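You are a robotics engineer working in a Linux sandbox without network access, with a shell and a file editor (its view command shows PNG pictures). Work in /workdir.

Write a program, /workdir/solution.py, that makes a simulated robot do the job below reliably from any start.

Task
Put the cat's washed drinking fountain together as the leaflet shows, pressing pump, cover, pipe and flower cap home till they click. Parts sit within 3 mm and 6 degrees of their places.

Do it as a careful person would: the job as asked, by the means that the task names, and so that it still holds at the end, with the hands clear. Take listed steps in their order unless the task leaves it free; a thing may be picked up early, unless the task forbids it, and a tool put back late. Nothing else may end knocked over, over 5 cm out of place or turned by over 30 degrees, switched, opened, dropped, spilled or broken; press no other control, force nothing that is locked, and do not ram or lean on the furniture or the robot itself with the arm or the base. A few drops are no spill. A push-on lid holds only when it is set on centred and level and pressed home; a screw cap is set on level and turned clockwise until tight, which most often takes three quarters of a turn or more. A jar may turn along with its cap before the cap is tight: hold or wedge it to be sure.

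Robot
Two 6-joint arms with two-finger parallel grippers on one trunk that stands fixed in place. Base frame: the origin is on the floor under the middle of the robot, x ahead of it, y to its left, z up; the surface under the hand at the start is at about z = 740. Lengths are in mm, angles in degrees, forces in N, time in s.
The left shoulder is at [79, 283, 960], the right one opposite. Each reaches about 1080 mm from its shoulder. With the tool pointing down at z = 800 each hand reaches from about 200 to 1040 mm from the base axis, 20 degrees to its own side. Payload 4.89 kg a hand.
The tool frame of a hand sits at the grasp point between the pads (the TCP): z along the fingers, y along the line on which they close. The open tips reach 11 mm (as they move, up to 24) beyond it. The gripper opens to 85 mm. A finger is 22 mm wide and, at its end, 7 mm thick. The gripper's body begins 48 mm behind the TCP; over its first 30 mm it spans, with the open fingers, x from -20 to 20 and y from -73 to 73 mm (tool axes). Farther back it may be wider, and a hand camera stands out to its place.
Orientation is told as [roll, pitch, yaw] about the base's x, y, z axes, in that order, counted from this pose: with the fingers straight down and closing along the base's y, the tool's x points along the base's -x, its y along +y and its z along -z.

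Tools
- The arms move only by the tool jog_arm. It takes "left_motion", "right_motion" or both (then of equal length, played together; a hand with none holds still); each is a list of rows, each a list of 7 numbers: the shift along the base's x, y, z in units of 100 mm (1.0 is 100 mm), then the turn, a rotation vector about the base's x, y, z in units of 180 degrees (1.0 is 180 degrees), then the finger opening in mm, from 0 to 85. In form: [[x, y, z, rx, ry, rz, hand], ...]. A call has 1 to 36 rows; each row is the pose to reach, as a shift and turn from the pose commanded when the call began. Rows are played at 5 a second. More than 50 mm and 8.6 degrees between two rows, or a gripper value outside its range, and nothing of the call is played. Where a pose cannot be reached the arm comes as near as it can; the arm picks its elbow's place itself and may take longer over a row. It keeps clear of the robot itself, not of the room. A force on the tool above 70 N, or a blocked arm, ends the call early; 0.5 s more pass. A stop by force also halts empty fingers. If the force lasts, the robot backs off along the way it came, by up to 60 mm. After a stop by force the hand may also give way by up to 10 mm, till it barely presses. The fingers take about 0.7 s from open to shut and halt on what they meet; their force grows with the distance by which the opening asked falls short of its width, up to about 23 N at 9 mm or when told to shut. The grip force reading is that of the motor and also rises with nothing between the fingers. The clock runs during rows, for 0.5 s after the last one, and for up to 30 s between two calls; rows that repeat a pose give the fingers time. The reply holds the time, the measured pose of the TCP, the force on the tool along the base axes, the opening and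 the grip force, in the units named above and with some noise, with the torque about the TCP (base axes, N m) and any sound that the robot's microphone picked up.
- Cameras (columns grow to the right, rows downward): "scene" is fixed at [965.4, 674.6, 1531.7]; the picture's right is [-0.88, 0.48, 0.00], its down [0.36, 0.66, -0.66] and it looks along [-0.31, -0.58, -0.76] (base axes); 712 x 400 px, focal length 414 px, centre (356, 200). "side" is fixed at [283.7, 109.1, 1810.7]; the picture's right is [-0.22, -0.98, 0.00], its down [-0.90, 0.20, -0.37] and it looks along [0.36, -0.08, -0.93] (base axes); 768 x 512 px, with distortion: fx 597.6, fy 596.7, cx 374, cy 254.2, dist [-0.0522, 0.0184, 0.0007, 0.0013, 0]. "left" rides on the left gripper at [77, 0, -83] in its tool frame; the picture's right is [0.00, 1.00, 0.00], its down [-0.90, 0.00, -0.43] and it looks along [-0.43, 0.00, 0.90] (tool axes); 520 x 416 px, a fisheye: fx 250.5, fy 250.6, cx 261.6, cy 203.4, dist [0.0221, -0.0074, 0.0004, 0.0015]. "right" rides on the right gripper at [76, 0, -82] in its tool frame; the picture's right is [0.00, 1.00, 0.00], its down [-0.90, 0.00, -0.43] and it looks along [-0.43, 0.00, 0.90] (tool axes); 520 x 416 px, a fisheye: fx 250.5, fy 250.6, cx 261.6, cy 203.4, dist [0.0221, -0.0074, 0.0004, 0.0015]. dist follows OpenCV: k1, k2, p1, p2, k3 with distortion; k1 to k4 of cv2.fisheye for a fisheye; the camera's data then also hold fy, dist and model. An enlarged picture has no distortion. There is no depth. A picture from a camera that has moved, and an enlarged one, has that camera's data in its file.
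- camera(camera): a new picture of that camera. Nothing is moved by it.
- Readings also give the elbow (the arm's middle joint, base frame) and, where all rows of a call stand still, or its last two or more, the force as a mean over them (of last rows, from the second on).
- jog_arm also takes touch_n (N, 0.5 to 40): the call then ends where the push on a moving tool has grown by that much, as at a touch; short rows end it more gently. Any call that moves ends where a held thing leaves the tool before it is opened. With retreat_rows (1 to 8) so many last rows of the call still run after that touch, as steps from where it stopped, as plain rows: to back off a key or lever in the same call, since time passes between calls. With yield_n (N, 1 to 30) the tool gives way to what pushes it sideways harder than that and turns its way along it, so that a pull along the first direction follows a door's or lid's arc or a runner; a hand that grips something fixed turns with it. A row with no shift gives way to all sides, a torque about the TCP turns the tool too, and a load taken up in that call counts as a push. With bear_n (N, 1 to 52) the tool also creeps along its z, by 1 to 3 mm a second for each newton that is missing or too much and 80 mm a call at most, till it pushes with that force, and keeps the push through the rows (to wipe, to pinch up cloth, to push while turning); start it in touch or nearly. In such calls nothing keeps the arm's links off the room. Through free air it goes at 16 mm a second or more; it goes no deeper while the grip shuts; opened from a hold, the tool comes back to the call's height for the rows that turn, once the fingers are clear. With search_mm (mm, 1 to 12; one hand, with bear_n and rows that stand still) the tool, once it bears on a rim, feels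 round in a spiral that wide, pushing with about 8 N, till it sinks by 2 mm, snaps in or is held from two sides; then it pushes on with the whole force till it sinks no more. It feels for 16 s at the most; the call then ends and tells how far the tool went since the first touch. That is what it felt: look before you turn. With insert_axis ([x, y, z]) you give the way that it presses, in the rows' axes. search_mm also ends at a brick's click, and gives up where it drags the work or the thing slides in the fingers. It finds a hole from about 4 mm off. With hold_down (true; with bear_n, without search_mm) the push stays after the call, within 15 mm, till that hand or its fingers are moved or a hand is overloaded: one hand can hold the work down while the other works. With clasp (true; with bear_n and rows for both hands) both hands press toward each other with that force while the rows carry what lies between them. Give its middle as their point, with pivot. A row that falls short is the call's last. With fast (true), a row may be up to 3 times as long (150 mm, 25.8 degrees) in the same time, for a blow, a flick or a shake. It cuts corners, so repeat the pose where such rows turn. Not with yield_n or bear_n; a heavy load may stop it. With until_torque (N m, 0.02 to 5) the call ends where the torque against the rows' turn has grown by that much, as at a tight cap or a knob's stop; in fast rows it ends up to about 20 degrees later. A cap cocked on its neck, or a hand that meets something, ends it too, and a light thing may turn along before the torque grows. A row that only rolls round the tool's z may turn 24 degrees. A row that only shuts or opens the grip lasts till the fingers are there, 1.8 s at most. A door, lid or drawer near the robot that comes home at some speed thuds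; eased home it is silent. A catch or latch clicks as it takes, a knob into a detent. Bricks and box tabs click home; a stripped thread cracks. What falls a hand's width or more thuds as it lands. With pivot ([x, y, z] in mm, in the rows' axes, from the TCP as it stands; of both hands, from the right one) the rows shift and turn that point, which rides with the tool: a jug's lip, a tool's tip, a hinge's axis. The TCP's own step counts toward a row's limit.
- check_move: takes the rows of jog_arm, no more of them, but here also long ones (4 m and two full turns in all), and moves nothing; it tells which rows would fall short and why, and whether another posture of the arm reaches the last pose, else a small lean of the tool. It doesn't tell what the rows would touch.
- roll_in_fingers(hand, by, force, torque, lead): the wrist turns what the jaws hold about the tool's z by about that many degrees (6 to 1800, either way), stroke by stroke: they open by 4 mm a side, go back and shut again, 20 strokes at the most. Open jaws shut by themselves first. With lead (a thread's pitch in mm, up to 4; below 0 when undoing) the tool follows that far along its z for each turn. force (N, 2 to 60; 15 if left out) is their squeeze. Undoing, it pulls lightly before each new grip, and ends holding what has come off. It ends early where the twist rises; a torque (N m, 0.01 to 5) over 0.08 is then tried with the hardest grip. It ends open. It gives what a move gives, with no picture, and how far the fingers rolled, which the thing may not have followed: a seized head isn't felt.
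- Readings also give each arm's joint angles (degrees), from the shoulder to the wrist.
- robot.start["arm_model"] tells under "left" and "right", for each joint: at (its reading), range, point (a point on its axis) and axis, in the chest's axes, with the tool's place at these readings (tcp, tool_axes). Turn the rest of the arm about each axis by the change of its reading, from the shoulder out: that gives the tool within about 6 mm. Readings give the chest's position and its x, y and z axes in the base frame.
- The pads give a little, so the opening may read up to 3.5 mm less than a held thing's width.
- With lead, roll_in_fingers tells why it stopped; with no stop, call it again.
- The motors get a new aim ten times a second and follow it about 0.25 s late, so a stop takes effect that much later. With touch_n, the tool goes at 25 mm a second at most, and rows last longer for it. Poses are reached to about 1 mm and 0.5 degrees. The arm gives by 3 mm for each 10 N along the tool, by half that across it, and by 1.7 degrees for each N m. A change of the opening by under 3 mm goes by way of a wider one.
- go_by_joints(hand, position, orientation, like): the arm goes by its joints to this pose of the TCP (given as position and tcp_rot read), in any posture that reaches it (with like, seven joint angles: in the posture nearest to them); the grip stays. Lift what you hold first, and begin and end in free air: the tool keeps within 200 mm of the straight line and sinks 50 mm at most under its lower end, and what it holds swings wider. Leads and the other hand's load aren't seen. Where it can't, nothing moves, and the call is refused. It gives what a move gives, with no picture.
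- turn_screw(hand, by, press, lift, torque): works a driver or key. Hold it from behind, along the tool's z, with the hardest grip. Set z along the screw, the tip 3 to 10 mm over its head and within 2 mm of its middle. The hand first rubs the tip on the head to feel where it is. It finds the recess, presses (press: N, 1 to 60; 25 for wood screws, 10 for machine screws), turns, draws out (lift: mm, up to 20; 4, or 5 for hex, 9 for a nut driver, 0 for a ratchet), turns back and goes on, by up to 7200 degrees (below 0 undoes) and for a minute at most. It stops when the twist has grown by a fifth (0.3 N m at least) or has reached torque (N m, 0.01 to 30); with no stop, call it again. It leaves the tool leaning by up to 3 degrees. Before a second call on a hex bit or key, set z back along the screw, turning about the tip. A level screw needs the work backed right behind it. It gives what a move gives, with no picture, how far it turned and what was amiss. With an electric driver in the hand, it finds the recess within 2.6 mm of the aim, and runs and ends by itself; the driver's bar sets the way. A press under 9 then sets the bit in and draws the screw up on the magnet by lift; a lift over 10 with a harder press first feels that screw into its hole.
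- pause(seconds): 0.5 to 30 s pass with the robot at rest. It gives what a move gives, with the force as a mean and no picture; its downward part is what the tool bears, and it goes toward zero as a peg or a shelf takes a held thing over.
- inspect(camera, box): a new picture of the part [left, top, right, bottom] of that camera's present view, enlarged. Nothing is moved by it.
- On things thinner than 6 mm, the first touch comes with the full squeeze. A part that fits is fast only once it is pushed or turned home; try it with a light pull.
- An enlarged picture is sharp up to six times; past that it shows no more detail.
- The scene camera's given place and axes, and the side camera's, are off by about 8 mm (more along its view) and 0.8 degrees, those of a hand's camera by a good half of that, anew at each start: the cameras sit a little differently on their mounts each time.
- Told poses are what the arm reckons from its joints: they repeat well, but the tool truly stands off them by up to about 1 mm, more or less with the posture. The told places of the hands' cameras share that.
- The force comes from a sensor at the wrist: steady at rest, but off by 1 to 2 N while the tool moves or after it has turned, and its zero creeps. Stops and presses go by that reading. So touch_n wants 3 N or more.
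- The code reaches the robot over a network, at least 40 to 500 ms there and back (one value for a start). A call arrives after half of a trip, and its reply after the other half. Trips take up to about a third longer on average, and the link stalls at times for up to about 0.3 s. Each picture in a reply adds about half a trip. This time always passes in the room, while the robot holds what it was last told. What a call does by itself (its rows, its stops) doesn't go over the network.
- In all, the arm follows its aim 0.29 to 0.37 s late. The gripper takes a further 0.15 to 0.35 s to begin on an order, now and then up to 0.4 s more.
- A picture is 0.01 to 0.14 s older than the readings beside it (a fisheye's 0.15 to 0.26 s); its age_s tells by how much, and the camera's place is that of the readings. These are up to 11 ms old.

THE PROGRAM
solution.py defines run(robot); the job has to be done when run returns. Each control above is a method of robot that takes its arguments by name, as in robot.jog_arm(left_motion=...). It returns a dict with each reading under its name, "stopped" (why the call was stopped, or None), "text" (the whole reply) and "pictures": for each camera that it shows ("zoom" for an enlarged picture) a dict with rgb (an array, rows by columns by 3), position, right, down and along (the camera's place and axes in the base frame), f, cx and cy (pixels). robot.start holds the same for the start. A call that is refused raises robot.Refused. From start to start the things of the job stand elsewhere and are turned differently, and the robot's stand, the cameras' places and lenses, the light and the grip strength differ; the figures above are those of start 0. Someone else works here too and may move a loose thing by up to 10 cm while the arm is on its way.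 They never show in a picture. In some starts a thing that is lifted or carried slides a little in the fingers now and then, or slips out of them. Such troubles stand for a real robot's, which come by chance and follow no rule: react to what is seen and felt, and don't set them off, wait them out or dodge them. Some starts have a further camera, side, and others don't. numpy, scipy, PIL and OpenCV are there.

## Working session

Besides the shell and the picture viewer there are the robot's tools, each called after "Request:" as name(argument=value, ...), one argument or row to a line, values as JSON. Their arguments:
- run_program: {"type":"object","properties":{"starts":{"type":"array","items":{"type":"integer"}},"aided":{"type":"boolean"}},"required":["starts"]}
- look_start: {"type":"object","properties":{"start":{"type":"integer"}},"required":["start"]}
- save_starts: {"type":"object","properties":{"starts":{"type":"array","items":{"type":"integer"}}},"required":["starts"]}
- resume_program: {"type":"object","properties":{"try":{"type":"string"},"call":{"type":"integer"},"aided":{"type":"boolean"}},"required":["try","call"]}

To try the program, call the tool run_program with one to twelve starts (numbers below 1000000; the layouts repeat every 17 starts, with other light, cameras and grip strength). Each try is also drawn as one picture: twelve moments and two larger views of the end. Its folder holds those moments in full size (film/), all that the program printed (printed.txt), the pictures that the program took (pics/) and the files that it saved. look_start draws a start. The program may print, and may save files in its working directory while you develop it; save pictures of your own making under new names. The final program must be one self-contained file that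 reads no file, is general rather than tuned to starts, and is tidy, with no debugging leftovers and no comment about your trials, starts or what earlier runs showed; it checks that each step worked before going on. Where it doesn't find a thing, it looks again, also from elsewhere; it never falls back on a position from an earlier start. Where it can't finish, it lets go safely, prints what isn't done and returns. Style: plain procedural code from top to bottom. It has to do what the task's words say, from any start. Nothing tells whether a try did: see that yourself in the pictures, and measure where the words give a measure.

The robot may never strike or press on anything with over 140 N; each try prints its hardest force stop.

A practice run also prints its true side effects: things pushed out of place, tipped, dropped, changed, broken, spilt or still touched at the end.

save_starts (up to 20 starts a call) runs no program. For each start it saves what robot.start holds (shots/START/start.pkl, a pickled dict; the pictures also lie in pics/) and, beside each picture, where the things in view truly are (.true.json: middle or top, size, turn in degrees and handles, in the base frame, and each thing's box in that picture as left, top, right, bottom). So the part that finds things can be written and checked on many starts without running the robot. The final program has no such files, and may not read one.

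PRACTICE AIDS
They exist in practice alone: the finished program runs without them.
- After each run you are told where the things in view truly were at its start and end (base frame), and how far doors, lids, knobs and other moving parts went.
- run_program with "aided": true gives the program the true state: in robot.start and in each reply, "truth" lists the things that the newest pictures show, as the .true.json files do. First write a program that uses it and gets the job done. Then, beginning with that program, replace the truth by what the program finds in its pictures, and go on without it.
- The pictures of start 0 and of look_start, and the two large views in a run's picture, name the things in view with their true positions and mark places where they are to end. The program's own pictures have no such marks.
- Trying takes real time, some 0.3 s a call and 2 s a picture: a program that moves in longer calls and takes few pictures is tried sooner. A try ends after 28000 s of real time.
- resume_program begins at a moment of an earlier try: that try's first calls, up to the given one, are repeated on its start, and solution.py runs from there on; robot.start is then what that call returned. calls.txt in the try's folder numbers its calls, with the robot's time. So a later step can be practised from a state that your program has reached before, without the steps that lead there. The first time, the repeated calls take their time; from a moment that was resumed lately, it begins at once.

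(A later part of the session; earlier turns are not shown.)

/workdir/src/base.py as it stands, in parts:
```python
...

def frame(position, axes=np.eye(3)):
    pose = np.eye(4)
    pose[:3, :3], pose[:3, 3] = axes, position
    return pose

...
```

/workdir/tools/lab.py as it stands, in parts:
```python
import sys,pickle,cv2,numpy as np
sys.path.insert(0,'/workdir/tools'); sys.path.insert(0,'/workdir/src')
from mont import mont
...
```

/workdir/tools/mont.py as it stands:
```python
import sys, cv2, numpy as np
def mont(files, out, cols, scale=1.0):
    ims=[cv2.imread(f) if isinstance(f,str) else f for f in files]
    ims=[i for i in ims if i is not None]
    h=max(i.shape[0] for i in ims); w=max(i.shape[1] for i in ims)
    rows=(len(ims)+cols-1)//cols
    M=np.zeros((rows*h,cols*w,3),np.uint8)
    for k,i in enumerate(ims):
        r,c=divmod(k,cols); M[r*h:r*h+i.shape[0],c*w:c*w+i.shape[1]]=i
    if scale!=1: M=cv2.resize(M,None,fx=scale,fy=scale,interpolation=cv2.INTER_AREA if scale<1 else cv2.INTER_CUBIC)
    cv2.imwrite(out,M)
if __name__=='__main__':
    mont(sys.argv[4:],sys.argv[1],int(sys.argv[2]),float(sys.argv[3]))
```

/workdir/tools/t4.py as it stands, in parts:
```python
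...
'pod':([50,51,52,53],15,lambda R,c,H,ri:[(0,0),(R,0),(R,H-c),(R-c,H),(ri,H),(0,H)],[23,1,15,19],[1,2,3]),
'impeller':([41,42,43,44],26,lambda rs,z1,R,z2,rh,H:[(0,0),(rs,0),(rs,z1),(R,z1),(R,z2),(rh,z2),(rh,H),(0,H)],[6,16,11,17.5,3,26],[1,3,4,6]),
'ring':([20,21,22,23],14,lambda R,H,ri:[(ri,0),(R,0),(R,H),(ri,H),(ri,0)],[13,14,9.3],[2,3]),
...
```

View /workdir/v/b.png

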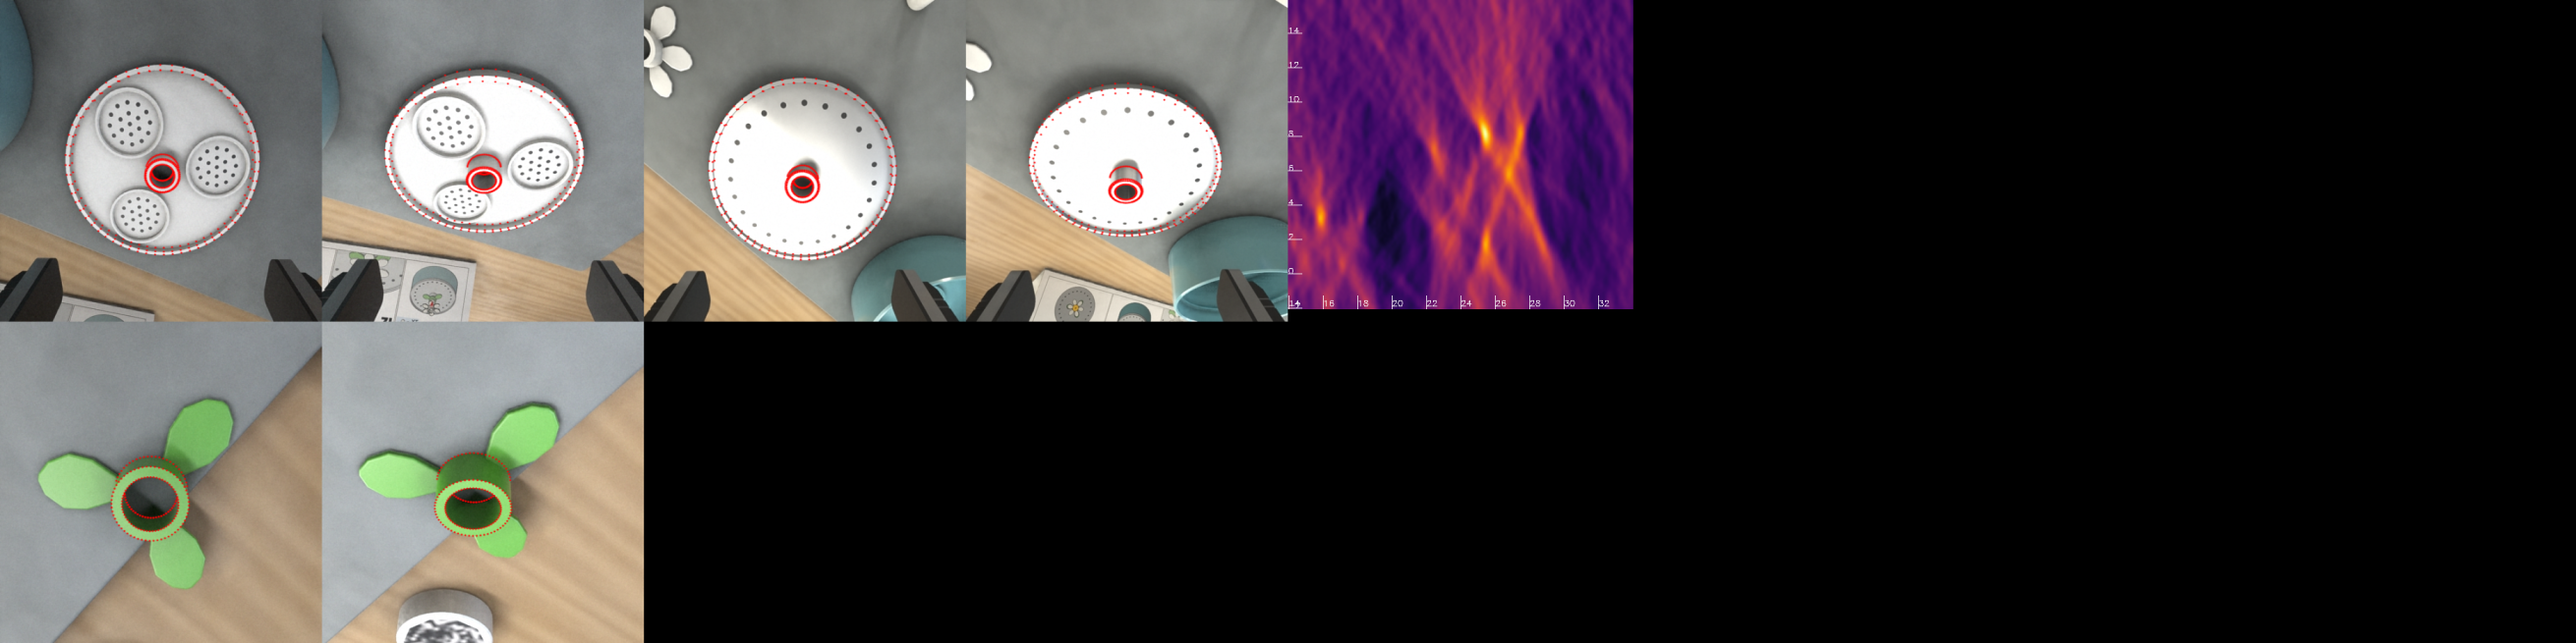

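```bash
cd /workdir
cat > src/1_geometry.py <<'E'
"""Puts the cat's drinking fountain together in the order of its leaflet.

Every part is known by its edges. Fitting those edges to enlarged pictures of the hand cameras
gives the pose of a part on the table, in the fingers and in the fountain.
Lengths are in mm, angles in degrees, forces in N; a pose is a 4 x 4 matrix.
"""
import cv2
import numpy as np
from scipy import ndimage
from scipy.spatial.transform import Rotation

HANDS = ("left", "right")
UP = np.array([0.0, 0.0, 1.0])
DOWN_AXES = np.diag([-1.0, 1.0, -1.0])
TABLE_Z = 740.0
BOARD_SIZE = np.array([790.0, 310.0, 12.0])


# ---------------------------------------------------------------- geometry

def unit(vectors):
    vectors = np.asarray(vectors, float)
    return vectors / np.maximum(np.linalg.norm(vectors, axis=-1, keepdims=True), 1e-12)


def wrap(angle, period=360.0):
    return (angle + period / 2) % period - period / 2


def heading(vector):
    return np.degrees(np.arctan2(vector[1], vector[0]))


def toward(angle):
    return np.array([np.cos(np.radians(angle)), np.sin(np.radians(angle)), 0.0])


def angle_between(a, b):
    return np.degrees(np.arccos(np.clip(unit(a) @ unit(b), -1, 1)))


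def turn(vector):
    return cv2.Rodrigues(np.radians(np.asarray(vector, float)))[0]


def turn_vector(axes):
    return Rotation.from_matrix(axes).as_rotvec(degrees=True)


def swing(start, end):
    """The shortest turn that takes one direction into another."""
    side = np.cross(start, end)
    if np.linalg.norm(side) < 1e-9:
        side = np.cross(start, [0.6, 0.8, 0.1])
    return unit(side) * angle_between(start, end)


def frame(position=(0, 0, 0), axes=np.eye(3)):
    pose = np.eye(4)
    pose[:3, :3], pose[:3, 3] = axes, position
    return pose


def inverse(pose):
    return frame(-pose[:3, :3].T @ pose[:3, 3], pose[:3, :3].T)


def carry(pose, points):
    return np.asarray(points, float) @ pose[:3, :3].T + pose[:3, 3]


def shifted(pose, shift):
    return frame(pose[:3, 3] + shift, pose[:3, :3])


def turned_about(pose, point, vector):
    axes = turn(vector)
    return frame(point - axes @ point, axes) @ pose


def tilt_of(pose):
    return angle_between(pose[:3, 2], UP)


def tool_axes(yaw, lean=(0, 0, 0)):
    return turn(lean) @ turn([0, 0, yaw]) @ DOWN_AXES


def yaw_and_lean(tool):
    lean = swing(UP, -tool[:3, 2])
    return heading(-turn(-lean) @ tool[:3, 0]), lean


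def grid(xs, ys, z):
    x, y = np.meshgrid(xs, ys)
    return np.stack([x, y, np.full(x.shape, float(z))], -1)

E
cat > src/2_shapes.py <<'E'

# ---------------------------------------------------------------- the parts

def circle(radius, z, count, centre=(0, 0)):
    """Points and tangents, side by side, round a level circle."""
    a = (np.arange(count) + 0.5) * 2 * np.pi / count
    return np.column_stack([centre[0] + radius * np.cos(a), centre[1] + radius * np.sin(a),
                            0 * a + z, -np.sin(a), np.cos(a), 0 * a])


def trace(corners, spacing):
    """Points and tangents along a chain of straight lines."""
    rows = []
    for a, b in zip(np.array(corners[:-1], float), np.array(corners[1:], float)):
        count = max(1, round(np.linalg.norm(b - a) / spacing))
        rows += [np.r_[a + (b - a) * (i + 0.5) / count, unit(b - a)] for i in range(count)]
    return np.array(rows)


def all_round(edges, count):
    turns = [turn([0, 0, 360 * i / count]).T for i in range(count)]
    return np.vstack([np.hstack([edges[:, :3] @ t, edges[:, 3:] @ t]) for t in turns])


def blade(half):
    """The outline of a leaf or petal, from one half of it."""
    return trace([(x, y, 2.0) for x, y in half] + [(x, -y, 2.0) for x, y in half[::-1]], 2.0)


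def shape(profile, colour, marks=np.zeros((0, 6)), period=0, unseen=()):
    """A turned part: (radius, height) corners from below, round the outside and in at the top.

    Marks are edges that aren't round; they repeat every period degrees.
    """
    profile = np.array(profile, float)
    rings = [circle(r, z, int(np.clip(r * 4, 24, 90)))
             for r, z in dict.fromkeys(map(tuple, profile)) if r > 0 and (r, z) not in unseen]
    edges = np.vstack(rings + [marks])
    return {"profile": profile, "edges": edges, "colour": colour, "period": period,
            "radius": np.hypot(edges[:, 0], edges[:, 1]).max(), "height": profile[:, 1].max()}


POCKET_RADIUS = 45.8
POCKET_DOTS = [(0, 0)] + [8 * toward(a)[:2] for a in range(0, 360, 60)] \
    + [16 * toward(a)[:2] for a in range(0, 360, 30)]
POCKET = np.vstack([circle(1.75, 3.2, 4, (x, y + POCKET_RADIUS)) for x, y in POCKET_DOTS]
                   + [circle(26.3, 8.0, 30, (0, POCKET_RADIUS))])
VANE = np.vstack([trace([(3, 0.75, 25.7), (10.6, 0.75, 25.7), (10.6, -0.75, 25.7), (3, -0.75, 25.7)], 1.3),
                  trace([(10.6, 0.75, 19.0), (10.6, 0.75, 25.7)], 2.2),
                  trace([(10.6, -0.75, 19.0), (10.6, -0.75, 25.7)], 2.2)])
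HUB = [(10.3, 0), (13.0, 0), (13.0, 13.9), (9.43, 13.9), (9.43, 0.8), (10.3, 0)]

SHAPES = {
    "bowl": shape([(0, 0), (83.4, 0), (84.85, 2.2), (84.85, 69.9), (83.45, 72), (81.65, 72), (80.25, 70.1),
                   (80.25, 50.1), (73.75, 50.1), (73.75, 47.5), (80.25, 47.5), (80.25, 6.1), (23.9, 6.1),
                   (23.9, 9.8), (21.6, 9.8), (20.4, 8.0), (20.4, 6.1), (0, 6.1)], "teal"),
    "motor": shape([(0, 0), (19, 0), (19.95, 1), (19.95, 22), (16.55, 22), (16.55, 25), (15.55, 26), (8, 26),
                    (7, 25), (7, 8), (0, 8)], "dark", unseen=[(7, 8)]),
    "impeller": shape([(0, 0), (5.4, 0), (6.2, 0.8), (6.2, 17.5), (10.95, 17.5), (10.95, 19), (3, 19), (3, 25.8),
                       (0, 25.8)], "orange", all_round(VANE, 8), 45, unseen=[(3, 19)]),
    "cover": shape([(3.4, 14), (17, 14), (17, 0), (19.85, 0), (19.85, 15.1), (19.05, 15.9), (5.7, 15.9),
                    (5.7, 25.9), (4.8, 26.9), (3.4, 26.9), (3.4, 14)], "dark"),
    "sleeve": shape([(22.35, 0), (28.35, 0), (29.35, 1), (29.35, 29), (28.35, 30), (22.35, 30), (20.85, 28.5),
                     (20.85, 1.4), (22.35, 0)], "blue"),
    "pipe": shape([(6.9, 0), (8.2, 0), (9, 0.9), (9, 83.1), (8.2, 84), (6.9, 84), (6.03, 83.1), (6.03, 0.9),
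                   (6.9, 0)], "white"),
    "tray": shape([(10.5, 0), (78, 0), (79, 1), (79, 10), (75.8, 10), (75.8, 3), (13.95, 3), (13.95, 18.2),
                   (13.2, 19), (9.63, 19), (9.63, 0.9), (10.5, 0)], "white", all_round(POCKET, 3), 120,
                  unseen=[(75.8, 3)]),
    "pod": shape([(0, 0), (22.1, 0), (22.9, 0.8), (22.9, 14.2), (22.1, 15), (18.7, 15), (0, 15)], "white"),
    "lid": shape([(10.5, 0), (79.5, 0), (79.5, 5), (85.7, 5), (85.7, 12.9), (82.5, 12.9), (82.5, 8), (14.95, 8),
                  (14.95, 24.9), (13.95, 25.9), (9.58, 25.9), (9.58, 0.9), (10.5, 0)], "steel",
                 all_round(circle(2.4, 8.1, 8, (67.6, 0)), 24), 15),
    "collar": shape(HUB, "green", all_round(blade([(12.5, 4.2), (21.5, 9.1), (30, 9.9), (37, 5.8), (39.7, 1.2)]), 3),
                    120, unseen=[(13.0, 0)]),
    "ring": shape(HUB, "white", all_round(blade([(12.6, 3.4), (20.2, 7.5), (27.7, 8.2), (33.4, 4.9), (35.6, 1)]), 6),
                  60, unseen=[(13.0, 0)]),
    "cap": shape([(0, 9), (9.3, 9), (9.3, 0), (12.95, 0), (12.95, 10.95), (10.46, 14), (2.38, 15.55), (0, 15.55)],
                 "yellow"),
}


def middle_of(kind, pose):
    return carry(pose, [0, 0, SHAPES[kind]["height"] / 2])


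def span_of(kind):
    """The radius of the ball that holds a part."""
    return np.hypot(SHAPES[kind]["radius"], SHAPES[kind]["height"] / 2)


def hidden_by(profile, points, eye):
    """Which points a turned part hides from the eye; all in the part's frame."""
    start, (dr, dz) = profile[:-1], np.diff(profile, axis=0).T
    rays = unit(eye - points)
    rise = np.where(abs(rays[:, 2:]) < 1e-4, 1e-4, rays[:, 2:])
    t0, t1 = (start[:, 1] - points[:, 2:]) / rise, dz / rise
    x0, y0 = points[:, :1] + t0 * rays[:, :1], points[:, 1:2] + t0 * rays[:, 1:2]
    x1, y1 = t1 * rays[:, :1], t1 * rays[:, 1:2]
    a = x1 * x1 + y1 * y1 - dr * dr
    b = x0 * x1 + y0 * y1 - start[:, 0] * dr
    c = x0 * x0 + y0 * y0 - start[:, 0] ** 2
    a = np.where(abs(a) < 1e-9, 1e-9, a)
    real = b * b - a * c > 0
    root = np.sqrt(np.where(real, b * b - a * c, 0))
    hidden = np.zeros(len(points), bool)
    for s in ((-b - root) / a, (-b + root) / a):
        hidden |= (real & (s >= 0) & (s <= 1) & (t0 + s * t1 > 0.3)).any(1)
    return hidden


def outline(kind, eye, every=1):
    """The edges of a part that show from the eye, with the flanks of its outer walls."""
    profile, edges = SHAPES[kind]["profile"], [SHAPES[kind]["edges"]]
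    distance = np.hypot(eye[0], eye[1])
    for (r0, z0), (r1, z1) in zip(profile[:-1], profile[1:]):
        if r0 == r1 and z1 - z0 > 5 and distance > r0 + 1:
            z = np.linspace(z0 + 1, z1 - 1, int(min((z1 - z0) / 1.2, 40)))
            for side in (-1, 1):
                x, y, _ = r0 * toward(heading(eye) + side * np.degrees(np.arccos(r0 / distance)))
                edges.append(np.column_stack([0 * z + x, 0 * z + y, z, 0 * z, 0 * z, 0 * z + 1]))
    edges = np.vstack(edges)[::every]
    return edges[~hidden_by(profile, edges[:, :3], eye)]


# ---------------------------------------------------------------- the hand

def tip_reach(opening):
    """How far the fingertips reach beyond the TCP; they swing on an arc."""
    return np.sqrt(57.15 ** 2 - (opening / 2 - 4.9) ** 2) - 32.6


def hand_boxes(opening):
    """Fingers, knuckles and body as boxes (lowest and highest corner) in the tool frame."""
    tip, half = tip_reach(opening), opening / 2
    right = np.array([[(-11, half, tip - 19), (11, half + 7.5, tip)],
                      [(-11, half, tip - 38), (11, half + 13, tip - 19)],
                      [(-19.5, half + 3, -60), (19.5, half + 31, tip - 40)]])
    left = right[:, ::-1] * [1, -1, 1]
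    left[:, :, [0, 2]] = right[:, :, [0, 2]]
    body = np.array([[(-20, -42, -78), (20, 42, -48)], [(-40, -42, -150), (40, 42, -78)]])
    return np.concatenate([right, left, body])


def hidden_by_hand(opening, points, eye):
    """Which points the hand hides from its own camera; all in the tool frame."""
    rays = points - eye
    rays = np.where(abs(rays) < 1e-6, 1e-6, rays)
    hidden = np.zeros(points.shape[:-1], bool)
    for low, high in hand_boxes(opening):
        a, b = (low - 0.8 - eye) / rays, (high + 0.8 - eye) / rays
        enters, leaves = np.minimum(a, b).max(-1), np.maximum(a, b).min(-1)
        hidden |= (enters < leaves) & (enters > 0) & (enters < 1)
    return hidden

E
cat > src/3_vision.py <<'E'

# ---------------------------------------------------------------- pictures

def told_camera(picture):
    axes = np.column_stack([picture["right"], picture["down"], picture["along"]])
    return frame(picture["position"], Rotation.from_matrix(axes).as_matrix())


def new_view(picture, camera, tool=None, opening=None):
    """A picture with its camera's pose and, for a hand camera, the hand that stands in its way."""
    return {"picture": picture, "camera": camera, "tool": tool, "opening": opening, "fields": {},
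            "image": cv2.GaussianBlur(picture["rgb"].astype(np.float32), (0, 0), 0.7)}


def lens_pixels(picture, local):
    x, y, z = np.moveaxis(local, -1, 0)
    r = np.maximum(np.hypot(x, y), 1e-9)
    fisheye = picture.get("model") == "fisheye"
    t = np.arctan2(r, z) if fisheye else r / np.maximum(z, 0.2 * r)
    terms = picture.get("dist", ())[:4 if fisheye else 2]
    scale = t * (1 + sum(k * np.minimum(t, 1.3) ** (2 * i + 2) for i, k in enumerate(terms))) / r
    return np.stack([picture["cx"] + picture["f"] * x * scale,
                     picture["cy"] + picture.get("fy", picture["f"]) * y * scale], -1)


def pixels(view, points):
    return lens_pixels(view["picture"], carry(inverse(view["camera"]), points))


def pixel_size(view, point):
    return np.linalg.norm(point - view["camera"][:3, 3]) / view["picture"]["f"]


def in_sight(view, points):
    """Which points lie in the picture and clear of the hand."""
    picture, uv = view["picture"], pixels(view, points)
    seen = ((uv > 3) & (uv < np.array(picture["rgb"].shape[1::-1]) - 3)).all(-1)
    if picture.get("model") == "fisheye":
        seen &= np.linalg.norm(uv - [picture["cx"], picture["cy"]], axis=-1) < 1.05 * picture["f"]
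    if view["tool"] is not None:
        back = inverse(view["tool"])
        seen &= ~hidden_by_hand(view["opening"], carry(back, points), carry(back, view["camera"][:3, 3]))
    return seen


def sample(image, uv):
    at = (uv - 0.5).astype(np.float32)
    return cv2.remap(image, at[..., 0], at[..., 1], cv2.INTER_LINEAR, borderMode=cv2.BORDER_REPLICATE)


def from_above(view, points):
    """The picture laid out on a grid of points, and where it shows them."""
    return sample(view["image"], pixels(view, points)), in_sight(view, points)


def edge_field(image, floor=1.5):
    """Sharp edges as complex numbers: strength up to one, at twice the angle of their normal."""
    gx, gy = cv2.Sobel(image, cv2.CV_32F, 1, 0) / 8, cv2.Sobel(image, cv2.CV_32F, 0, 1) / 8
    field = (gx * gx - gy * gy).mean(-1) + 2j * (gx * gy).mean(-1)
    slope = np.sqrt(abs(field))
    ridge = np.maximum(slope - cv2.GaussianBlur(slope, (0, 0), 2.0) - 0.2, 0)
    return field / (abs(field) + 1e-6) * ridge / (ridge + floor)


def blurred(field, sigma):
    return cv2.GaussianBlur(field.real, (0, 0), sigma) + 1j * cv2.GaussianBlur(field.imag, (0, 0), sigma)


def shown_edges(view, kind, pose, others=(), every=1):
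    """A part's visible edge points (its own frame), their pixels and their normals in the picture."""
    eye = view["camera"][:3, 3]
    edges = outline(kind, carry(inverse(pose), eye), every)
    points = carry(pose, edges[:, :3])
    seen = in_sight(view, points)
    for other, other_pose in others:
        back = inverse(other_pose)
        seen &= ~hidden_by(SHAPES[other]["profile"], carry(back, points), carry(back, eye))
    share, edges = seen.sum() / max(len(seen), 1), edges[seen]
    uv = pixels(view, points[seen])
    along = unit(pixels(view, carry(pose, edges[:, :3] + 0.05 * edges[:, 3:])) - uv)
    return edges[:, :3], uv, along[:, ::-1] * [-1, 1], share


def nearest_edges(view, uv, normals, reach):
    """For each pixel: how far along its normal a like-running edge lies, and how clear that is."""
    steps = np.arange(-int(reach) - 2.0, int(reach) + 3.0)
    line = uv[:, None] + steps[:, None] * normals[:, None]
    aside = 1.5 * normals[:, None, ::-1] * [-1, 1]
    before, centre, after = (sample(view["image"], line + k * aside) for k in (-1, 0, 1))
    mean = (before + centre + after) / 3
    slope = np.linalg.norm(mean[:, 2:] - mean[:, :-2], axis=2) / 3.46
    crosswise = np.linalg.norm(after - before, axis=2)[:, 2:-2] / 5.2
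    peak = slope[:, 1:-1]
    clear = (peak >= slope[:, :-2]) & (peak > slope[:, 2:]) & (peak > 1.3) & (crosswise < 0.4 * peak + 0.4)
    strength = np.where(clear, peak / (peak + 2.5), 0)
    best = (strength ** 2 * np.exp(-1.4 * (steps[2:-2] / reach) ** 2)).argmax(1)
    rows = np.arange(len(uv))
    a, b, c = (slope[rows, best + k] for k in range(3))
    offset = steps[best + 2] + np.clip(0.5 * (a - c) / np.minimum(a - 2 * b + c, -1e-6), -1, 1)
    return offset, strength[rows, best]


def solve(misses, values, weights, scale, spreads):
    """Robust least squares for values that are expected within their spreads of zero."""
    now = misses(values)
    slopes = np.column_stack([(misses(values + 1e-3 * e) - now) / 1e-3 for e in np.eye(len(values))])
    prior, step = 1 / np.square(spreads), np.zeros(len(values))
    for _ in range(4):
        trust = weights / (1 + ((now + slopes @ step) / scale) ** 2) / scale ** 2
        step = -np.linalg.solve(slopes.T @ (slopes * trust[:, None]) + np.diag(prior),
                                slopes.T @ (trust * now) + prior * values)
    return values + step


def matches(view, kind, pose, reach, others=()):
    """Pairs a part's edge points with the picture's edges within reach (pixels)."""
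    points, uv, normals, _ = shown_edges(view, kind, pose, others)
    if len(points) < 12:
        return np.zeros((0, 3)), np.zeros((0, 2)), np.zeros((0, 2)), np.zeros(0)
    offset, strength = nearest_edges(view, uv, normals, reach)
    return points, uv + offset[:, None] * normals, normals, strength


def refine(view, kind, pose, spreads, reaches, others=()):
    """Pulls a pose onto the picture's edges. Spreads: shift along and turn about x, y and z."""
    middle, values = middle_of(kind, pose), np.zeros(6)

    def moved(v):
        return shifted(turned_about(pose, middle, v[3:]), v[:3])

    for reach in reaches:
        reach = max(reach / pixel_size(view, middle), 1.6)
        points, found, normals, strength = matches(view, kind, moved(values), reach, others)
        if strength.sum() < 5:
            break
        values = solve(lambda v: ((pixels(view, carry(moved(v), points)) - found) * normals).sum(1),
                       values, strength * min(1, 60 / strength.sum()), reach / 3, spreads)
    return moved(values)


def support(view, kind, pose, others=()):
    """The share of a part's edges that the picture bears out, from 0 to 1."""
    points, uv, normals, share = shown_edges(view, kind, pose, others)
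    if len(points) < 12:
        return 0.0
    near = max(0.2 / pixel_size(view, pose[:3, 3]), 0.7)
    offset, strength = nearest_edges(view, uv, normals, 1.5 * near)
    return np.mean(np.sqrt(strength) * np.exp(-0.5 * (offset / near) ** 2)) * min(1, share / 0.3)


def search(view, kind, guesses, within, plane=UP, others=(), keep=3):
    """Slides each guessed pose in a plane over the picture's edges; gives the best few poses."""
    centre = middle_of(kind, guesses[0])
    grain = np.clip(span_of(kind) / 40, 0.5, 1.2)
    shrink = max(1, round(grain / pixel_size(view, centre)))
    if shrink not in view["fields"]:
        small = cv2.resize(view["image"], None, fx=1 / shrink, fy=1 / shrink, interpolation=cv2.INTER_AREA)
        view["fields"][shrink] = blurred(edge_field(small), 1.0).astype(np.complex64)
    pad = int(within / pixel_size(view, centre) / shrink) + 1
    windows = np.lib.stride_tricks.sliding_window_view(np.pad(view["fields"][shrink], pad + 1), (2 * pad + 1,) * 2)
    flat = turn(swing(UP, plane))[:, :2].T
    per_mm = pixels(view, centre + flat) - pixels(view, centre)
    found = []
    for guess in guesses:
        _, uv, normals, share = shown_edges(view, kind, guess, others, every=3)
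        if len(uv) < 8:
            continue
        column, row = (uv / shrink).astype(int).T + 1
        phase = ((normals[:, 0] - 1j * normals[:, 1]) ** 2).astype(np.complex64)
        score = np.tensordot(phase, windows[row, column], 1).real / len(uv) * min(1, share / 0.3)
        best = np.array(np.unravel_index(score.argmax(), score.shape))[::-1]
        found.append((score.max(), shifted(guess, np.linalg.solve(per_mm.T, (best - pad) * shrink) @ flat)))
    return [pose for _, pose in sorted(found, key=lambda f: -f[0])[:keep]]


def best_fit(view, kind, guesses, within, spreads, plane=UP, others=(), keep=3):
    """Searches round the guesses and refines; gives the support and the pose."""
    fits = [(0.0, guesses[0])]
    for pose in search(view, kind, guesses, within, plane, others, keep):
        pose = refine(view, kind, pose, spreads, (2.5, 1.8, 1.2, 0.8, 0.5, 0.35, 0.35), others)
        fits.append((support(view, kind, pose, others), pose))
    return max(fits, key=lambda fit: fit[0])


def fit_mount(views, bowl):
    """From views of the bowl: how a hand camera stands off its told pose, and the bowl's pose."""
    told = [view["camera"] for view in views]
    spreads = np.r_[[5] * 3, [0.5] * 3, [20] * 3, [0.25] * (3 * len(views))]

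    def bowl_in(v, i):
        true = told[i] @ frame(v[:3], turn(v[3:6]))
        return told[i] @ inverse(true) @ shifted(bowl, v[6:9] + v[9 + 3 * i:12 + 3 * i])

    def misses(v):
        return np.concatenate([((pixels(views[i], carry(bowl_in(v, i), points)) - found) * normals).sum(1)
                               for i, (points, found, normals, _) in enumerate(pairs)])

    values = np.zeros(len(spreads))
    pairs = [matches(view, "bowl", view["bowl"], 2) for view in views]
    for scale in (30, 8, 2, 1, 0.6, 0.6, 0.5, 0.5):
        values = solve(misses, values, 0.2 * np.concatenate([pair[3] for pair in pairs]), scale, spreads)
        if scale <= 2:
            pairs = [matches(view, "bowl", bowl_in(values, i), 3 * scale) for i, view in enumerate(views)]
    quality = min(support(view, "bowl", bowl_in(values, i)) for i, view in enumerate(views))
    return frame(values[:3], turn(values[3:6])), shifted(bowl, values[6:9]), quality


def tealness(rgb):
    r, g, b = np.moveaxis(rgb, -1, 0)
    return np.clip((np.minimum(g, b + 10) - r) / (g + 20) * 5 - 0.2, 0, 1) * (b < 1.35 * g + 10)


def bowl_places(views):
    """Where a teal disc of the bowl's size shows in the views, the likeliest first."""
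    points = grid(np.arange(150, 1200, 6.0), np.arange(-900, 900, 6.0), TABLE_Z + 55)
    radius = np.linalg.norm(grid(*[np.arange(-126, 127, 6.0)] * 2, 0), axis=-1)
    disc, rim = radius < 80, (radius > 100) & (radius < 125)
    score = np.zeros(points.shape[:2], np.float32)
    for view in views:
        image, seen = from_above(view, points)
        teal = (tealness(image) * seen).astype(np.float32)
        score += np.maximum(cv2.filter2D(teal, -1, disc / disc.sum() - rim / rim.sum()), 0)
    peaks = (score == ndimage.maximum_filter(score, 21)) & (score > 0.1)
    return [np.r_[p[:2], TABLE_Z + BOARD_SIZE[2]] for p in points[peaks][np.argsort(-score[peaks])][:3]]


def fit_board(views, bowl):
    """The grey board under the bowl on the wooden table: x to its right end, y to its back."""
    cell = 4.0
    steps = np.arange(-680, 681, cell)
    points = grid(bowl[0, 3] + steps, bowl[1, 3] + steps, bowl[2, 3])
    wood, count = np.zeros(points.shape[:2]), np.zeros(points.shape[:2])
    for view in views:
        image, seen = from_above(view, points)
        warmth = (image[..., 0] - image[..., 2]) / (image.sum(-1) + 30)
        near = seen & (np.linalg.norm(points - bowl[:3, 3], axis=-1) < 150) & (tealness(image) < 0.1)
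        if near.sum() > 100:
            wood += seen * np.clip((warmth - np.percentile(warmth[near], 35)) / 0.04 - 1, -1, 1)
            count += seen
    wood = (wood / np.maximum(count, 1)).astype(np.float32)
    offsets = grid(*[np.arange(-448, 449, cell)] * 2, 0)

    def placed(yaw):
        outside = (abs(offsets @ turn([0, 0, yaw]))[..., :2] - BOARD_SIZE[:2] / 2).max(-1)
        strips = (np.sign(outside) * (abs(outside) < 16)).astype(np.float32)
        score = cv2.matchTemplate(wood, strips, cv2.TM_CCORR) / abs(strips).sum()
        row, column = np.array(np.unravel_index(score.argmax(), score.shape)) + len(offsets) // 2
        return score.max(), yaw, points[row, column]

    rough = max(map(placed, np.arange(0, 180, 3.0)), key=lambda p: p[0])
    score, yaw, centre = max(map(placed, rough[1] + np.arange(-2, 2.1, 0.25)), key=lambda p: p[0])
    if toward(yaw + 90) @ centre < 0:
        yaw += 180
    return score, frame(centre, turn([0, 0, wrap(yaw)]))

E
cat > tools/core.py <<'E'
import glob,sys,pickle,json,time
sys.path.insert(0,'/workdir/tools'); from mont import mont
for _f in sorted(glob.glob('/workdir/src/[1-9]_*.py')): exec(compile(open(_f).read(),_f,'exec'))
np.set_printoptions(precision=2,suppress=True,linewidth=170)
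def overlay(view,items,sc=1,im=None,text=''):
    im=view['picture']['rgb'][:,:,::-1].copy()
    if sc!=1: im=cv2.resize(im,None,fx=sc,fy=sc,interpolation=cv2.INTER_CUBIC)
    for kind,pose in items:
        for u in shown_edges(view,kind,pose,every=2)[1]: cv2.circle(im,(int((u[0]*sc-.5)*16),int((u[1]*sc-.5)*16)),12,(0,0,255),-1,cv2.LINE_AA,4)
    cv2.putText(im,text,(4,18),0,0.55,(0,0,0),3); cv2.putText(im,text,(4,18),0,0.55,(0,255,255),1)
    return im
E
cat > tools/t6.py <<'E'
from core import *
for s in range(17):
    d=pickle.load(open(f'shots/{s}/start.pkl','rb')); V=[]
    for c,p in d['pictures'].items():
        if c=='side': continue
        tool=None
        if c in HANDS: tool=frame(d[c+'_position'],Rotation.from_euler('xyz',d[c+'_tcp_rot'],degrees=True).as_matrix()@DOWN_AXES)
        V.append(new_view(p,told_camera(p),tool,85))
    T={t['name']:t for f in glob.glob(f'shots/{s}/pics/*.true.json') for t in json.load(open(f))['things']}
    t0=time.time(); P=bowl_places(V); b=np.array(T['fountain bowl']['centre'])-[0,0,36]; t1=time.time()
    sc,B=fit_board([v for v in V if v['tool'] is not None],frame(b))
    print(s,[np.round((p-b)[:2]) for p in P],round(sc,2),B[:2,3]-T['fountain parts board']['centre'][:2],round(heading(B[:,0]),1),round(t1-t0,1),round(time.time()-t1,1))
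D=pickle.load(open('runs/004_start2/data.pkl','rb')); data=D['data']; M=pickle.load(open('v/mount2.pkl','rb'))
for h,sets in (('right',[range(9),[1,5,2,6],[1,5,2],[1,7,2,8]]),('left',[range(32,41),[33,37,34,38],[33,37,34],[33,39,34,40]])):
    print(h,M[h][:3,3],turn_vector(M[h][:3,:3]))
    for ii in sets:
        V=[];t0=time.time()
        for i in ii:
            d=data[i]; v=new_view(d['pic'],told_camera(d['pic']),d['tool'],85)
            s,v['bowl']=best_fit(v,'bowl',[frame([690,-120,752+dz]) for dz in (-8,-4,0,4,8)],30,[10,10,10,1,1,1]); V.append(v)
            if len(ii)>5: print('   ',round(s,2),v['bowl'][:3,3],(v['camera']@M[h]@inverse(v['camera'])@v['bowl'])[:3,3])
        m,b,q=fit_mount(V,frame([690,-120,752])); print(m[:3,3],turn_vector(m[:3,:3]),b[:3,3],round(q,2),round(time.time()-t0,1))
E
python3 tools/t6.py
```

```text
0 [array([0., 7.]), array([ 384., -203.]), array([ 126., -443.])] 0.43 [9. 7.] -134.8 0.1 0.6
1 [array([ 7., 11.]), array([ 337., -241.]), array([-569., -277.])] 0.48 [9. 7.] -134.5 0.1 0.5
2 [array([ 6., -7.]), array([-186.,  227.]), array([-534.,  203.])] 0.4 [5. 0.] -134.2 0.1 0.5
3 [array([ -6., -13.])] 0.49 [ 0. -8.] -90.0 0.1 0.5
4 [array([ 13., -25.]), array([-317., -433.]), array([ 439., -133.])] 0.62 [ 1. -1.] -135.0 0.1 0.5
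5 [array([ 1., -1.]), array([-539., -211.]), array([-569.,  359.])] 0.4 [1. 3.] -135.5 0.1 0.5
6 [array([ 0., -1.]), array([ 252., -283.]), array([-252.,    5.])] 0.55 [1. 0.] -135.2 0.1 0.5
7 [array([ 6., -3.]), array([-264., -303.]), array([ 348., -357.])] 0.49 [-4. -5.] -134.5 0.1 0.5
8 [array([-6.,  5.]), array([-222.,  827.]), array([-216.,  827.])] 0.47 [1. 0.] -135.2 0.1 0.5
9 [array([  1., -12.]), array([475., -36.]), array([ 235., -516.])] 0.53 [1. 3.] -134.8 0.1 0.5
10 [array([-6., 11.]), array([ 270., -421.]), array([ -36., -601.])] 0.5 [1. 8.] -135.0 0.1 0.5
11 [array([ -5., -11.]), array([ 325., -311.]), array([  55., -455.])] 0.48 [ 1. -1.] -135.0 0.1 0.5
12 [array([ -5., -15.]), array([-569., -147.]), array([ 355., -213.])] 0.43 [-3.  3.] -134.2 0.1 0.5
13 [array([-11.,  -1.]), array([ 361., -505.]), array([ 475., -559.])] 0.55 [-3. -1.] -135.0 0.1 0.5
14 [array([ 0., 16.]), array([ 378., -230.]), array([-228.,   94.])] 0.42 [-3.  3.] -134.8 0.1 0.5
15 [array([6., 6.]), array([ 264., -114.])] 0.44 [ 0. -1.] -134.5 0.1 0.5
16 [array([13., -7.]), array([ 295., -265.]), array([-263.,  779.])] 0.45 [5. 3.] -135.0 0.1 0.5
right [ 2.53 -2.38 -0.21] [ 0.4  -0.11  0.39]
    0.6 [ 688.89 -126.58  753.21] [ 684.12 -125.44  751.78]
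    0.56 [ 686.86 -120.73  752.83] [ 684.13 -124.82  751.41]
    0.61 [ 685.21 -130.19  752.75] [ 684.63 -125.31  751.33]
    0.53 [ 681.29 -121.16  751.65] [ 684.43 -125.16  751.33]
    0.34 [ 679.75 -127.73  751.45] [ 684.22 -125.3   751.12]
    0.61 [ 689.1  -126.52  753.97] [ 685.02 -125.1   751.22]
    0.54 [ 689.96 -126.12  751.48] [ 684.58 -125.27  751.56]
    0.47 [ 689.61 -126.46  751.5 ] [ 684.67 -125.    750.89]
    0.64 [ 689.23 -125.85  753.19] [ 684.7  -125.26  751.08]
[ 2.43 -2.08 -0.68] [ 0.45 -0.09  0.36] [ 684.42 -125.23  751.81] 0.52 1.3
[ 2.29 -2.23 -0.98] [ 0.43 -0.08  0.35] [ 684.43 -125.24  752.06] 0.54 0.5
[ 2.45 -2.14 -1.24] [ 0.42 -0.13  0.41] [ 684.36 -125.22  752.27] 0.56 0.4
[ 2.37 -2.28 -0.43] [ 0.47 -0.09  0.29] [ 684.32 -125.27  751.34] 0.56 0.5
left [-0.42  5.19 -1.34] [ 0.14 -0.19 -0.27]
    0.66 [ 683.27 -122.93  749.31] [ 685.26 -126.15  752.56]
    0.35 [ 678.75 -128.49  753.81] [ 682.45 -127.71  757.08]
    0.6 [ 687.37 -122.9   749.62] [ 685.03 -125.86  752.88]
    0.35 [ 684.34 -131.28  753.33] [ 684.62 -126.86  755.56]
    0.53 [ 689.04 -126.71  750.75] [ 684.76 -125.64  753.01]
    0.65 [ 684.35 -123.37  748.47] [ 685.21 -125.9   752.72]
    0.67 [ 683.   -122.23  749.47] [ 684.95 -125.7   752.4 ]
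    0.62 [ 683.75 -121.58  749.95] [ 685.21 -125.69  752.5 ]
    0.62 [ 682.47 -123.68  748.9 ] [ 685.06 -125.87  752.47]
[-0.42  5.47 -1.72] [ 0.19 -0.18 -0.28] [ 684.91 -125.75  752.98] 0.53 1.3
[-0.55  5.67 -1.9 ] [ 0.18 -0.18 -0.26] [ 684.88 -125.83  753.23] 0.58 0.5
[-0.33  7.02 -2.59] [ 0.24 -0.29 -0.17] [ 684.74 -126.36  754.85] 0.4 0.4
[-0.6   5.75 -1.68] [ 0.22 -0.16 -0.33] [ 684.93 -125.84  752.94] 0.58 0.5
```

```bash
cd /workdir; python3 - <<'E'
import re
p='src/3_vision.py'; s=open(p).read()
a=s.index('def best_fit'); b=s.index('def fit_mount')
s=s[:a]+'''def polish(view, kind, fit, spreads, others=()):
    """Hops out of a fit that has caught on a neighbour of the right edge."""
    for _ in range(3):
        start = fit
        sight = middle_of(kind, fit[1]) - view["camera"][:3, 3]
        hops = [sight / SHAPES[kind]["radius"], view["camera"][:3, 0], view["camera"][:3, 1]]
        for hop in hops + [-h for h in hops]:
            pose = refine(view, kind, start[1], spreads, (0.7, 0.7, 0.5, 0.35), others, np.r_[1.2 * hop, 0, 0, 0])
            fit = max(fit, (support(view, kind, pose, others), pose), key=lambda f: f[0])
        if fit[0] < start[0] + 0.02:
            break
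    return fit


def best_fit(view, kind, guesses, within, spreads, plane=UP, others=(), keep=3):
    """Searches round the guesses and refines; gives the support and the pose."""
    fits = [(0.0, guesses[0])]
    for pose in search(view, kind, guesses, within, plane, others, keep):
        pose = refine(view, kind, pose, spreads, (2.0, 1.5, 1.1, 0.8, 0.5, 0.35, 0.35), others)
        fits.append((support(view, kind, pose, others), pose))
    return polish(view, kind, max(fits, key=lambda fit: fit[0]), spreads, others)


'''+s[b:]
s=s.replace('def refine(view, kind, pose, spreads, reaches, others=()):','def refine(view, kind, pose, spreads, reaches, others=(), values=np.zeros(6)):').replace('    middle, values = middle_of(kind, pose), np.zeros(6)\n','    middle = middle_of(kind, pose)\n')
open(p,'w').write(s)
E
cat > src/4_motion.py <<'E'

# ---------------------------------------------------------------- the arms

def new_arm(start, hand):
    """An arm's dimensions from its model, and the place of its camera."""
    model = start["arm_model"][hand]
    point, across = np.array(model["point"]), np.array(model["axis"][1])
    base = np.array(start["chest position"]) + point[0] @ np.array(start["chest axes"])
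    return {"base": base,
            "offset": (point[5] - point[0]) @ across,
            "upper": np.linalg.norm(np.cross(point[3] - point[1], across)),
            "fore": np.linalg.norm(np.cross(point[4] - point[3], across)),
            "wrist": abs((point[6] - point[5]) @ model["axis"][5]),
            "hand": (model["tcp"] - point[5]) @ model["tool_axes"][2],
            "rest": frame([base[0] + 370, 1.15 * base[1], TABLE_Z + 390], tool_axes(0)),
            "lens": start["pictures"][hand],
            "mount": inverse(read_tool(start, hand)) @ told_camera(start["pictures"][hand]),
            "correction": np.eye(4), "bowl shift": None, "opening": 85.0}


def read_tool(reply, hand):
    axes = Rotation.from_euler("xyz", reply[hand + "_tcp_rot"], degrees=True).as_matrix()
    return frame(reply[hand + "_position"], axes @ DOWN_AXES)


def tool_of(job, hand):
    return read_tool(job["reply"], hand)


def posture(arm, tool):
    """The arm's heading, its wrist's roll, its stretch (1 is straight) and its wrist's three corners."""
    centre = tool[:3, 3] - arm["hand"] * tool[:3, 2]
    out = centre - arm["base"]
    azimuth = heading(out) - np.degrees(np.arcsin(np.clip(arm["offset"] / np.hypot(out[0], out[1]), -1, 1)))
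    across = toward(azimuth + 90)
    link = unit(np.cross(tool[:3, 2], across))
    roll = np.degrees(np.arctan2(link @ tool[:3, 1], -link @ tool[:3, 0]))
    bend = centre - arm["wrist"] * link
    first = bend - arm["offset"] * across
    stretch = np.linalg.norm(first - arm["base"]) / (arm["upper"] + arm["fore"])
    return azimuth, roll, stretch, np.array([centre, bend, first])


def reaches(arm, tool):
    azimuth, roll, stretch, _ = posture(arm, tool)
    return abs(roll) < 160 and 0.24 < stretch < 0.985 and abs(tool[:3, 2] @ toward(azimuth + 90)) < 0.9


def path_between(arm, start, end, pace):
    """Poses on a straight line, gentle at both ends, turning the way that the wrist's range allows."""
    yaws, leans = [], []
    for pose in (start, end):
        (yaw, lean), (azimuth, roll, _, _) = yaw_and_lean(pose), posture(arm, pose)
        yaws.append(azimuth - roll + wrap(yaw - azimuth + roll))
        leans.append(lean)
    degrees = abs(yaws[1] - yaws[0]) + np.linalg.norm(leans[1] - leans[0])
    rows = int(max(np.linalg.norm(end[:3, 3] - start[:3, 3]) / pace, degrees / 8.4)) + 1
    shares = np.r_[np.arange(rows) + 0.5, rows] / rows
    return [frame(start[:3, 3] + (end[:3, 3] - start[:3, 3]) * s,
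                  tool_axes(yaws[0] + (yaws[1] - yaws[0]) * s, leans[0] + (leans[1] - leans[0]) * s)) for s in shares]


def jog(job, hand, poses, **limits):
    """Plays poses as the rows of one call, counted from where the hand is now."""
    start, opening = tool_of(job, hand), job["arms"][hand]["opening"]
    rows = [[float(v) for v in (*(pose[:3, 3] - start[:3, 3]) / 100,
                                *turn_vector(pose[:3, :3] @ start[:3, :3].T) / 180, opening)] for pose in poses]
    job["reply"] = job["robot"].jog_arm(**{hand + "_motion": rows}, **limits)
    return job["reply"]


def move(job, hand, *stops, pace=47):
    """Takes the hand through free air from stop to stop."""
    ahead = list(stops)
    while ahead:
        here = tool_of(job, hand)
        legs = [path_between(job["arms"][hand], a, b, pace) for a, b in zip([here] + ahead, ahead)]
        poses = [pose for leg in legs for pose in leg] + [ahead[-1]]
        count = min(len(poses), 36)
        turns = [np.linalg.norm(turn_vector(pose[:3, :3] @ here[:3, :3].T)) for pose in poses[:count]]
        count = next((i for i, degrees in enumerate(turns) if degrees > 170), count)
        if jog(job, hand, poses[:count])["stopped"]:
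            raise RuntimeError(f"the {hand} arm was stopped: {job['reply']['stopped']}")
        if np.linalg.norm(tool_of(job, hand)[:3, 3] - poses[count - 1][:3, 3]) > 12:
            raise RuntimeError(f"the {hand} arm fell short of its pose")
        ahead = ahead[int((np.cumsum([len(leg) for leg in legs]) <= count).sum()):]


def set_fingers(job, hand, opening, rows=3):
    job["arms"][hand]["opening"] = float(np.clip(opening, 0, 85))
    return jog(job, hand, [tool_of(job, hand)] * rows)[hand + "_gripper_width"]


def hand_view(job, hand, picture):
    arm, told = job["arms"][hand], told_camera(picture)
    return new_view(picture, told @ arm["correction"], told @ inverse(arm["mount"]),
                    job["reply"][hand + "_gripper_width"])


def look_wide(job, hand):
    return hand_view(job, hand, job["robot"].camera(camera=hand)["pictures"][hand])


def look_at(job, hand, point, radius):
    """An enlarged picture of a ball round a point, from where the hand is."""
    arm = job["arms"][hand]
    local = carry(inverse(tool_of(job, hand) @ arm["mount"] @ arm["correction"]), point)
    size = np.array(arm["lens"]["rgb"].shape[1::-1])
    centre = np.clip(lens_pixels(arm["lens"], local), 45, size - 45)
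    half = max(arm["lens"]["f"] * np.arcsin(min(radius / np.linalg.norm(local), 0.75)), 38)
    box = np.r_[np.maximum(centre - half, 0), np.minimum(centre + half, size)]
    reply = job["robot"].inspect(camera=hand, box=[int(v) for v in box])
    return hand_view(job, hand, reply["pictures"]["zoom"])


def vantage(arm, point, distance, yaw=0.0, pitch=0.0, roll=0.0):
    """A tool pose whose camera looks at a point, leaning as far as the arm's reach demands."""
    azimuth = posture(arm, frame(point, DOWN_AXES))[0]
    aim = carry(arm["mount"], [0, -0.15 * distance, distance])
    for extra in sorted(range(-50, 30, 5), key=abs):
        axes = turn((pitch + extra) * toward(azimuth + 90)) @ tool_axes(azimuth + yaw, roll * toward(azimuth))
        pose = frame(point - axes @ aim, axes)
        if reaches(arm, pose) and posture(arm, pose)[2] < 0.97:
            return pose
    raise RuntimeError("a place to look from is out of reach")

E
cat > src/collect2.py <<'E'
import pickle,time
def run(robot):
    start=robot.start
    job={'robot':robot,'reply':start,'arms':{h:new_arm(start,h) for h in HANDS}}
    out={'cal':{},'survey':[],'arms':job['arms']}
    def slim(v): return {k:v[k] for k in ('picture','camera','tool','opening')}
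    V=[hand_view(job,c,p) if c in HANDS else new_view(p,told_camera(p)) for c,p in start['pictures'].items()]
    bowl=frame(bowl_places(V)[0])
    order=sorted(HANDS,key=lambda h:np.linalg.norm(job['arms'][h]['base']-bowl[:3,3]))
    move(job,order[1],job['arms'][order[1]]['rest'])
    wide=[]
    for h in order:
        arm=job['arms'][h]; views=[]
        for yaw,pitch,roll in ((-80,0,0),(0,0,20),(0,-10,-20),(80,0,0)):
            move(job,h,vantage(arm,middle_of('bowl',bowl),280,yaw,pitch,roll))
            v=look_at(job,h,middle_of('bowl',bowl),115)
            s,v['bowl']=best_fit(v,'bowl',[shifted(bowl,[0,0,dz]) for dz in (-8,-4,0,4,8)],35,[10,10,10,1,1,1]); views.append(v); print(h,round(s,2),v['bowl'][:3,3].round(1))
            bowl=frame(np.r_[v['bowl'][:2,3],bowl[2,3]])
        arm['correction'],bowl,q=fit_mount(views,bowl); print(h,arm['correction'][:3,3].round(2),turn_vector(arm['correction'][:3,:3]).round(2),bowl[:3,3].round(2),q,job['reply']['time'])
        out['cal'][h]=[slim(v) for v in views]
        if h==order[0]:
            move(job,h,vantage(arm,bowl[:3,3]-[40,0,0],430))
            w=look_wide(job,h); out['wide']=slim(w); s,board=fit_board([w],bowl); print('board',s,board[:3,3],heading(board[:,0])); out['board']=board
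        for x in (-320,0,320):
            p=carry(board,[x,-20,0])
            if h!=min(HANDS,key=lambda k:np.linalg.norm(job['arms'][k]['base']-p)): continue
            move(job,h,vantage(arm,p,400))
            out['survey'].append(dict(slim(look_at(job,h,p,245)),hand=h,big=True,at=p))
            for dx in (-80,80):
                for dy in (-90,90):
                    q=carry(board,[x+dx,-20+dy,0]); out['survey'].append(dict(slim(look_at(job,h,q,145)),hand=h,big=False,at=q))
        if h=='right':
            move(job,h,frame([400,-250,950],tool_axes(0)))
            for goal in ([250,-231,775],[231,-323,775],[290,-330,775]):
                for yaw,lean in ((0,0),(90,0),(-90,0),(0,15),(0,30),(150,30)):
                    T=tool_of(job,h); az=posture(arm,frame(goal,DOWN_AXES))[0]; G=frame(goal,tool_axes(az+yaw,lean*toward(az+90)))
                    r=robot.check_move(right_motion=[[*map(float,(G[:3,3]-T[:3,3])/100),*map(float,turn_vector(G[:3,:3]@T[:3,:3].T)/180),50]])
                    print(goal,yaw,lean,round(posture(arm,G)[2],2),r['text'][:200],list(r))
        move(job,h,arm['rest'])
    out['bowl']=bowl; print(job['reply']['time'])
    pickle.dump(out,open('data.pkl','wb'))
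E
cat src/[1-4]_*.py src/collect2.py > solution.py; python3 tools/t6.py | tail -28
```

```text
right [ 2.53 -2.38 -0.21] [ 0.4  -0.11  0.39]
    0.6 [ 688.96 -126.52  753.16] [ 684.19 -125.37  751.73]
    0.56 [ 686.86 -120.69  752.83] [ 684.14 -124.78  751.41]
    0.61 [ 685.19 -130.23  752.73] [ 684.61 -125.35  751.31]
    0.53 [ 681.29 -121.16  751.67] [ 684.43 -125.16  751.34]
    0.52 [ 679.93 -127.67  751.77] [ 684.39 -125.24  751.44]
    0.62 [ 689.07 -126.52  753.97] [ 684.99 -125.11  751.23]
    0.54 [ 689.96 -126.12  751.48] [ 684.58 -125.27  751.55]
    0.59 [ 689.53 -126.61  751.69] [ 684.6  -125.14  751.08]
    0.64 [ 689.22 -125.85  753.19] [ 684.69 -125.26  751.08]
[ 2.43 -2.08 -0.68] [ 0.45 -0.09  0.36] [ 684.42 -125.23  751.81] 0.52 2.5
[ 2.29 -2.24 -0.98] [ 0.43 -0.08  0.35] [ 684.43 -125.24  752.06] 0.54 0.9
[ 2.44 -2.14 -1.24] [ 0.42 -0.13  0.41] [ 684.36 -125.22  752.27] 0.56 0.7
[ 2.37 -2.28 -0.43] [ 0.47 -0.09  0.29] [ 684.32 -125.27  751.34] 0.56 1.0
left [-0.42  5.19 -1.34] [ 0.14 -0.19 -0.27]
    0.66 [ 683.29 -122.92  749.3 ] [ 685.27 -126.14  752.55]
    0.38 [ 678.52 -127.39  753.79] [ 682.22 -126.62  757.05]
    0.6 [ 687.37 -122.9   749.62] [ 685.04 -125.85  752.88]
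    0.54 [ 684.65 -130.26  750.24] [ 684.94 -125.84  752.47]
    0.53 [ 689.04 -126.71  750.75] [ 684.76 -125.64  753.01]
    0.65 [ 684.34 -123.37  748.48] [ 685.21 -125.9   752.72]
    0.67 [ 682.99 -122.25  749.47] [ 684.95 -125.71  752.39]
    0.54 [ 683.88 -121.23  750.39] [ 685.34 -125.34  752.93]
    0.62 [ 682.47 -123.68  748.9 ] [ 685.06 -125.87  752.47]
[-0.42  5.47 -1.72] [ 0.19 -0.18 -0.28] [ 684.91 -125.75  752.99] 0.53 2.6
[-0.55  5.67 -1.9 ] [ 0.18 -0.18 -0.27] [ 684.88 -125.83  753.24] 0.58 1.0
[-0.48  7.09 -2.74] [ 0.24 -0.26 -0.19] [ 684.67 -126.35  755.04] 0.39 0.7
[-0.6   5.75 -1.68] [ 0.22 -0.16 -0.33] [ 684.93 -125.84  752.94] 0.58 1.1
```

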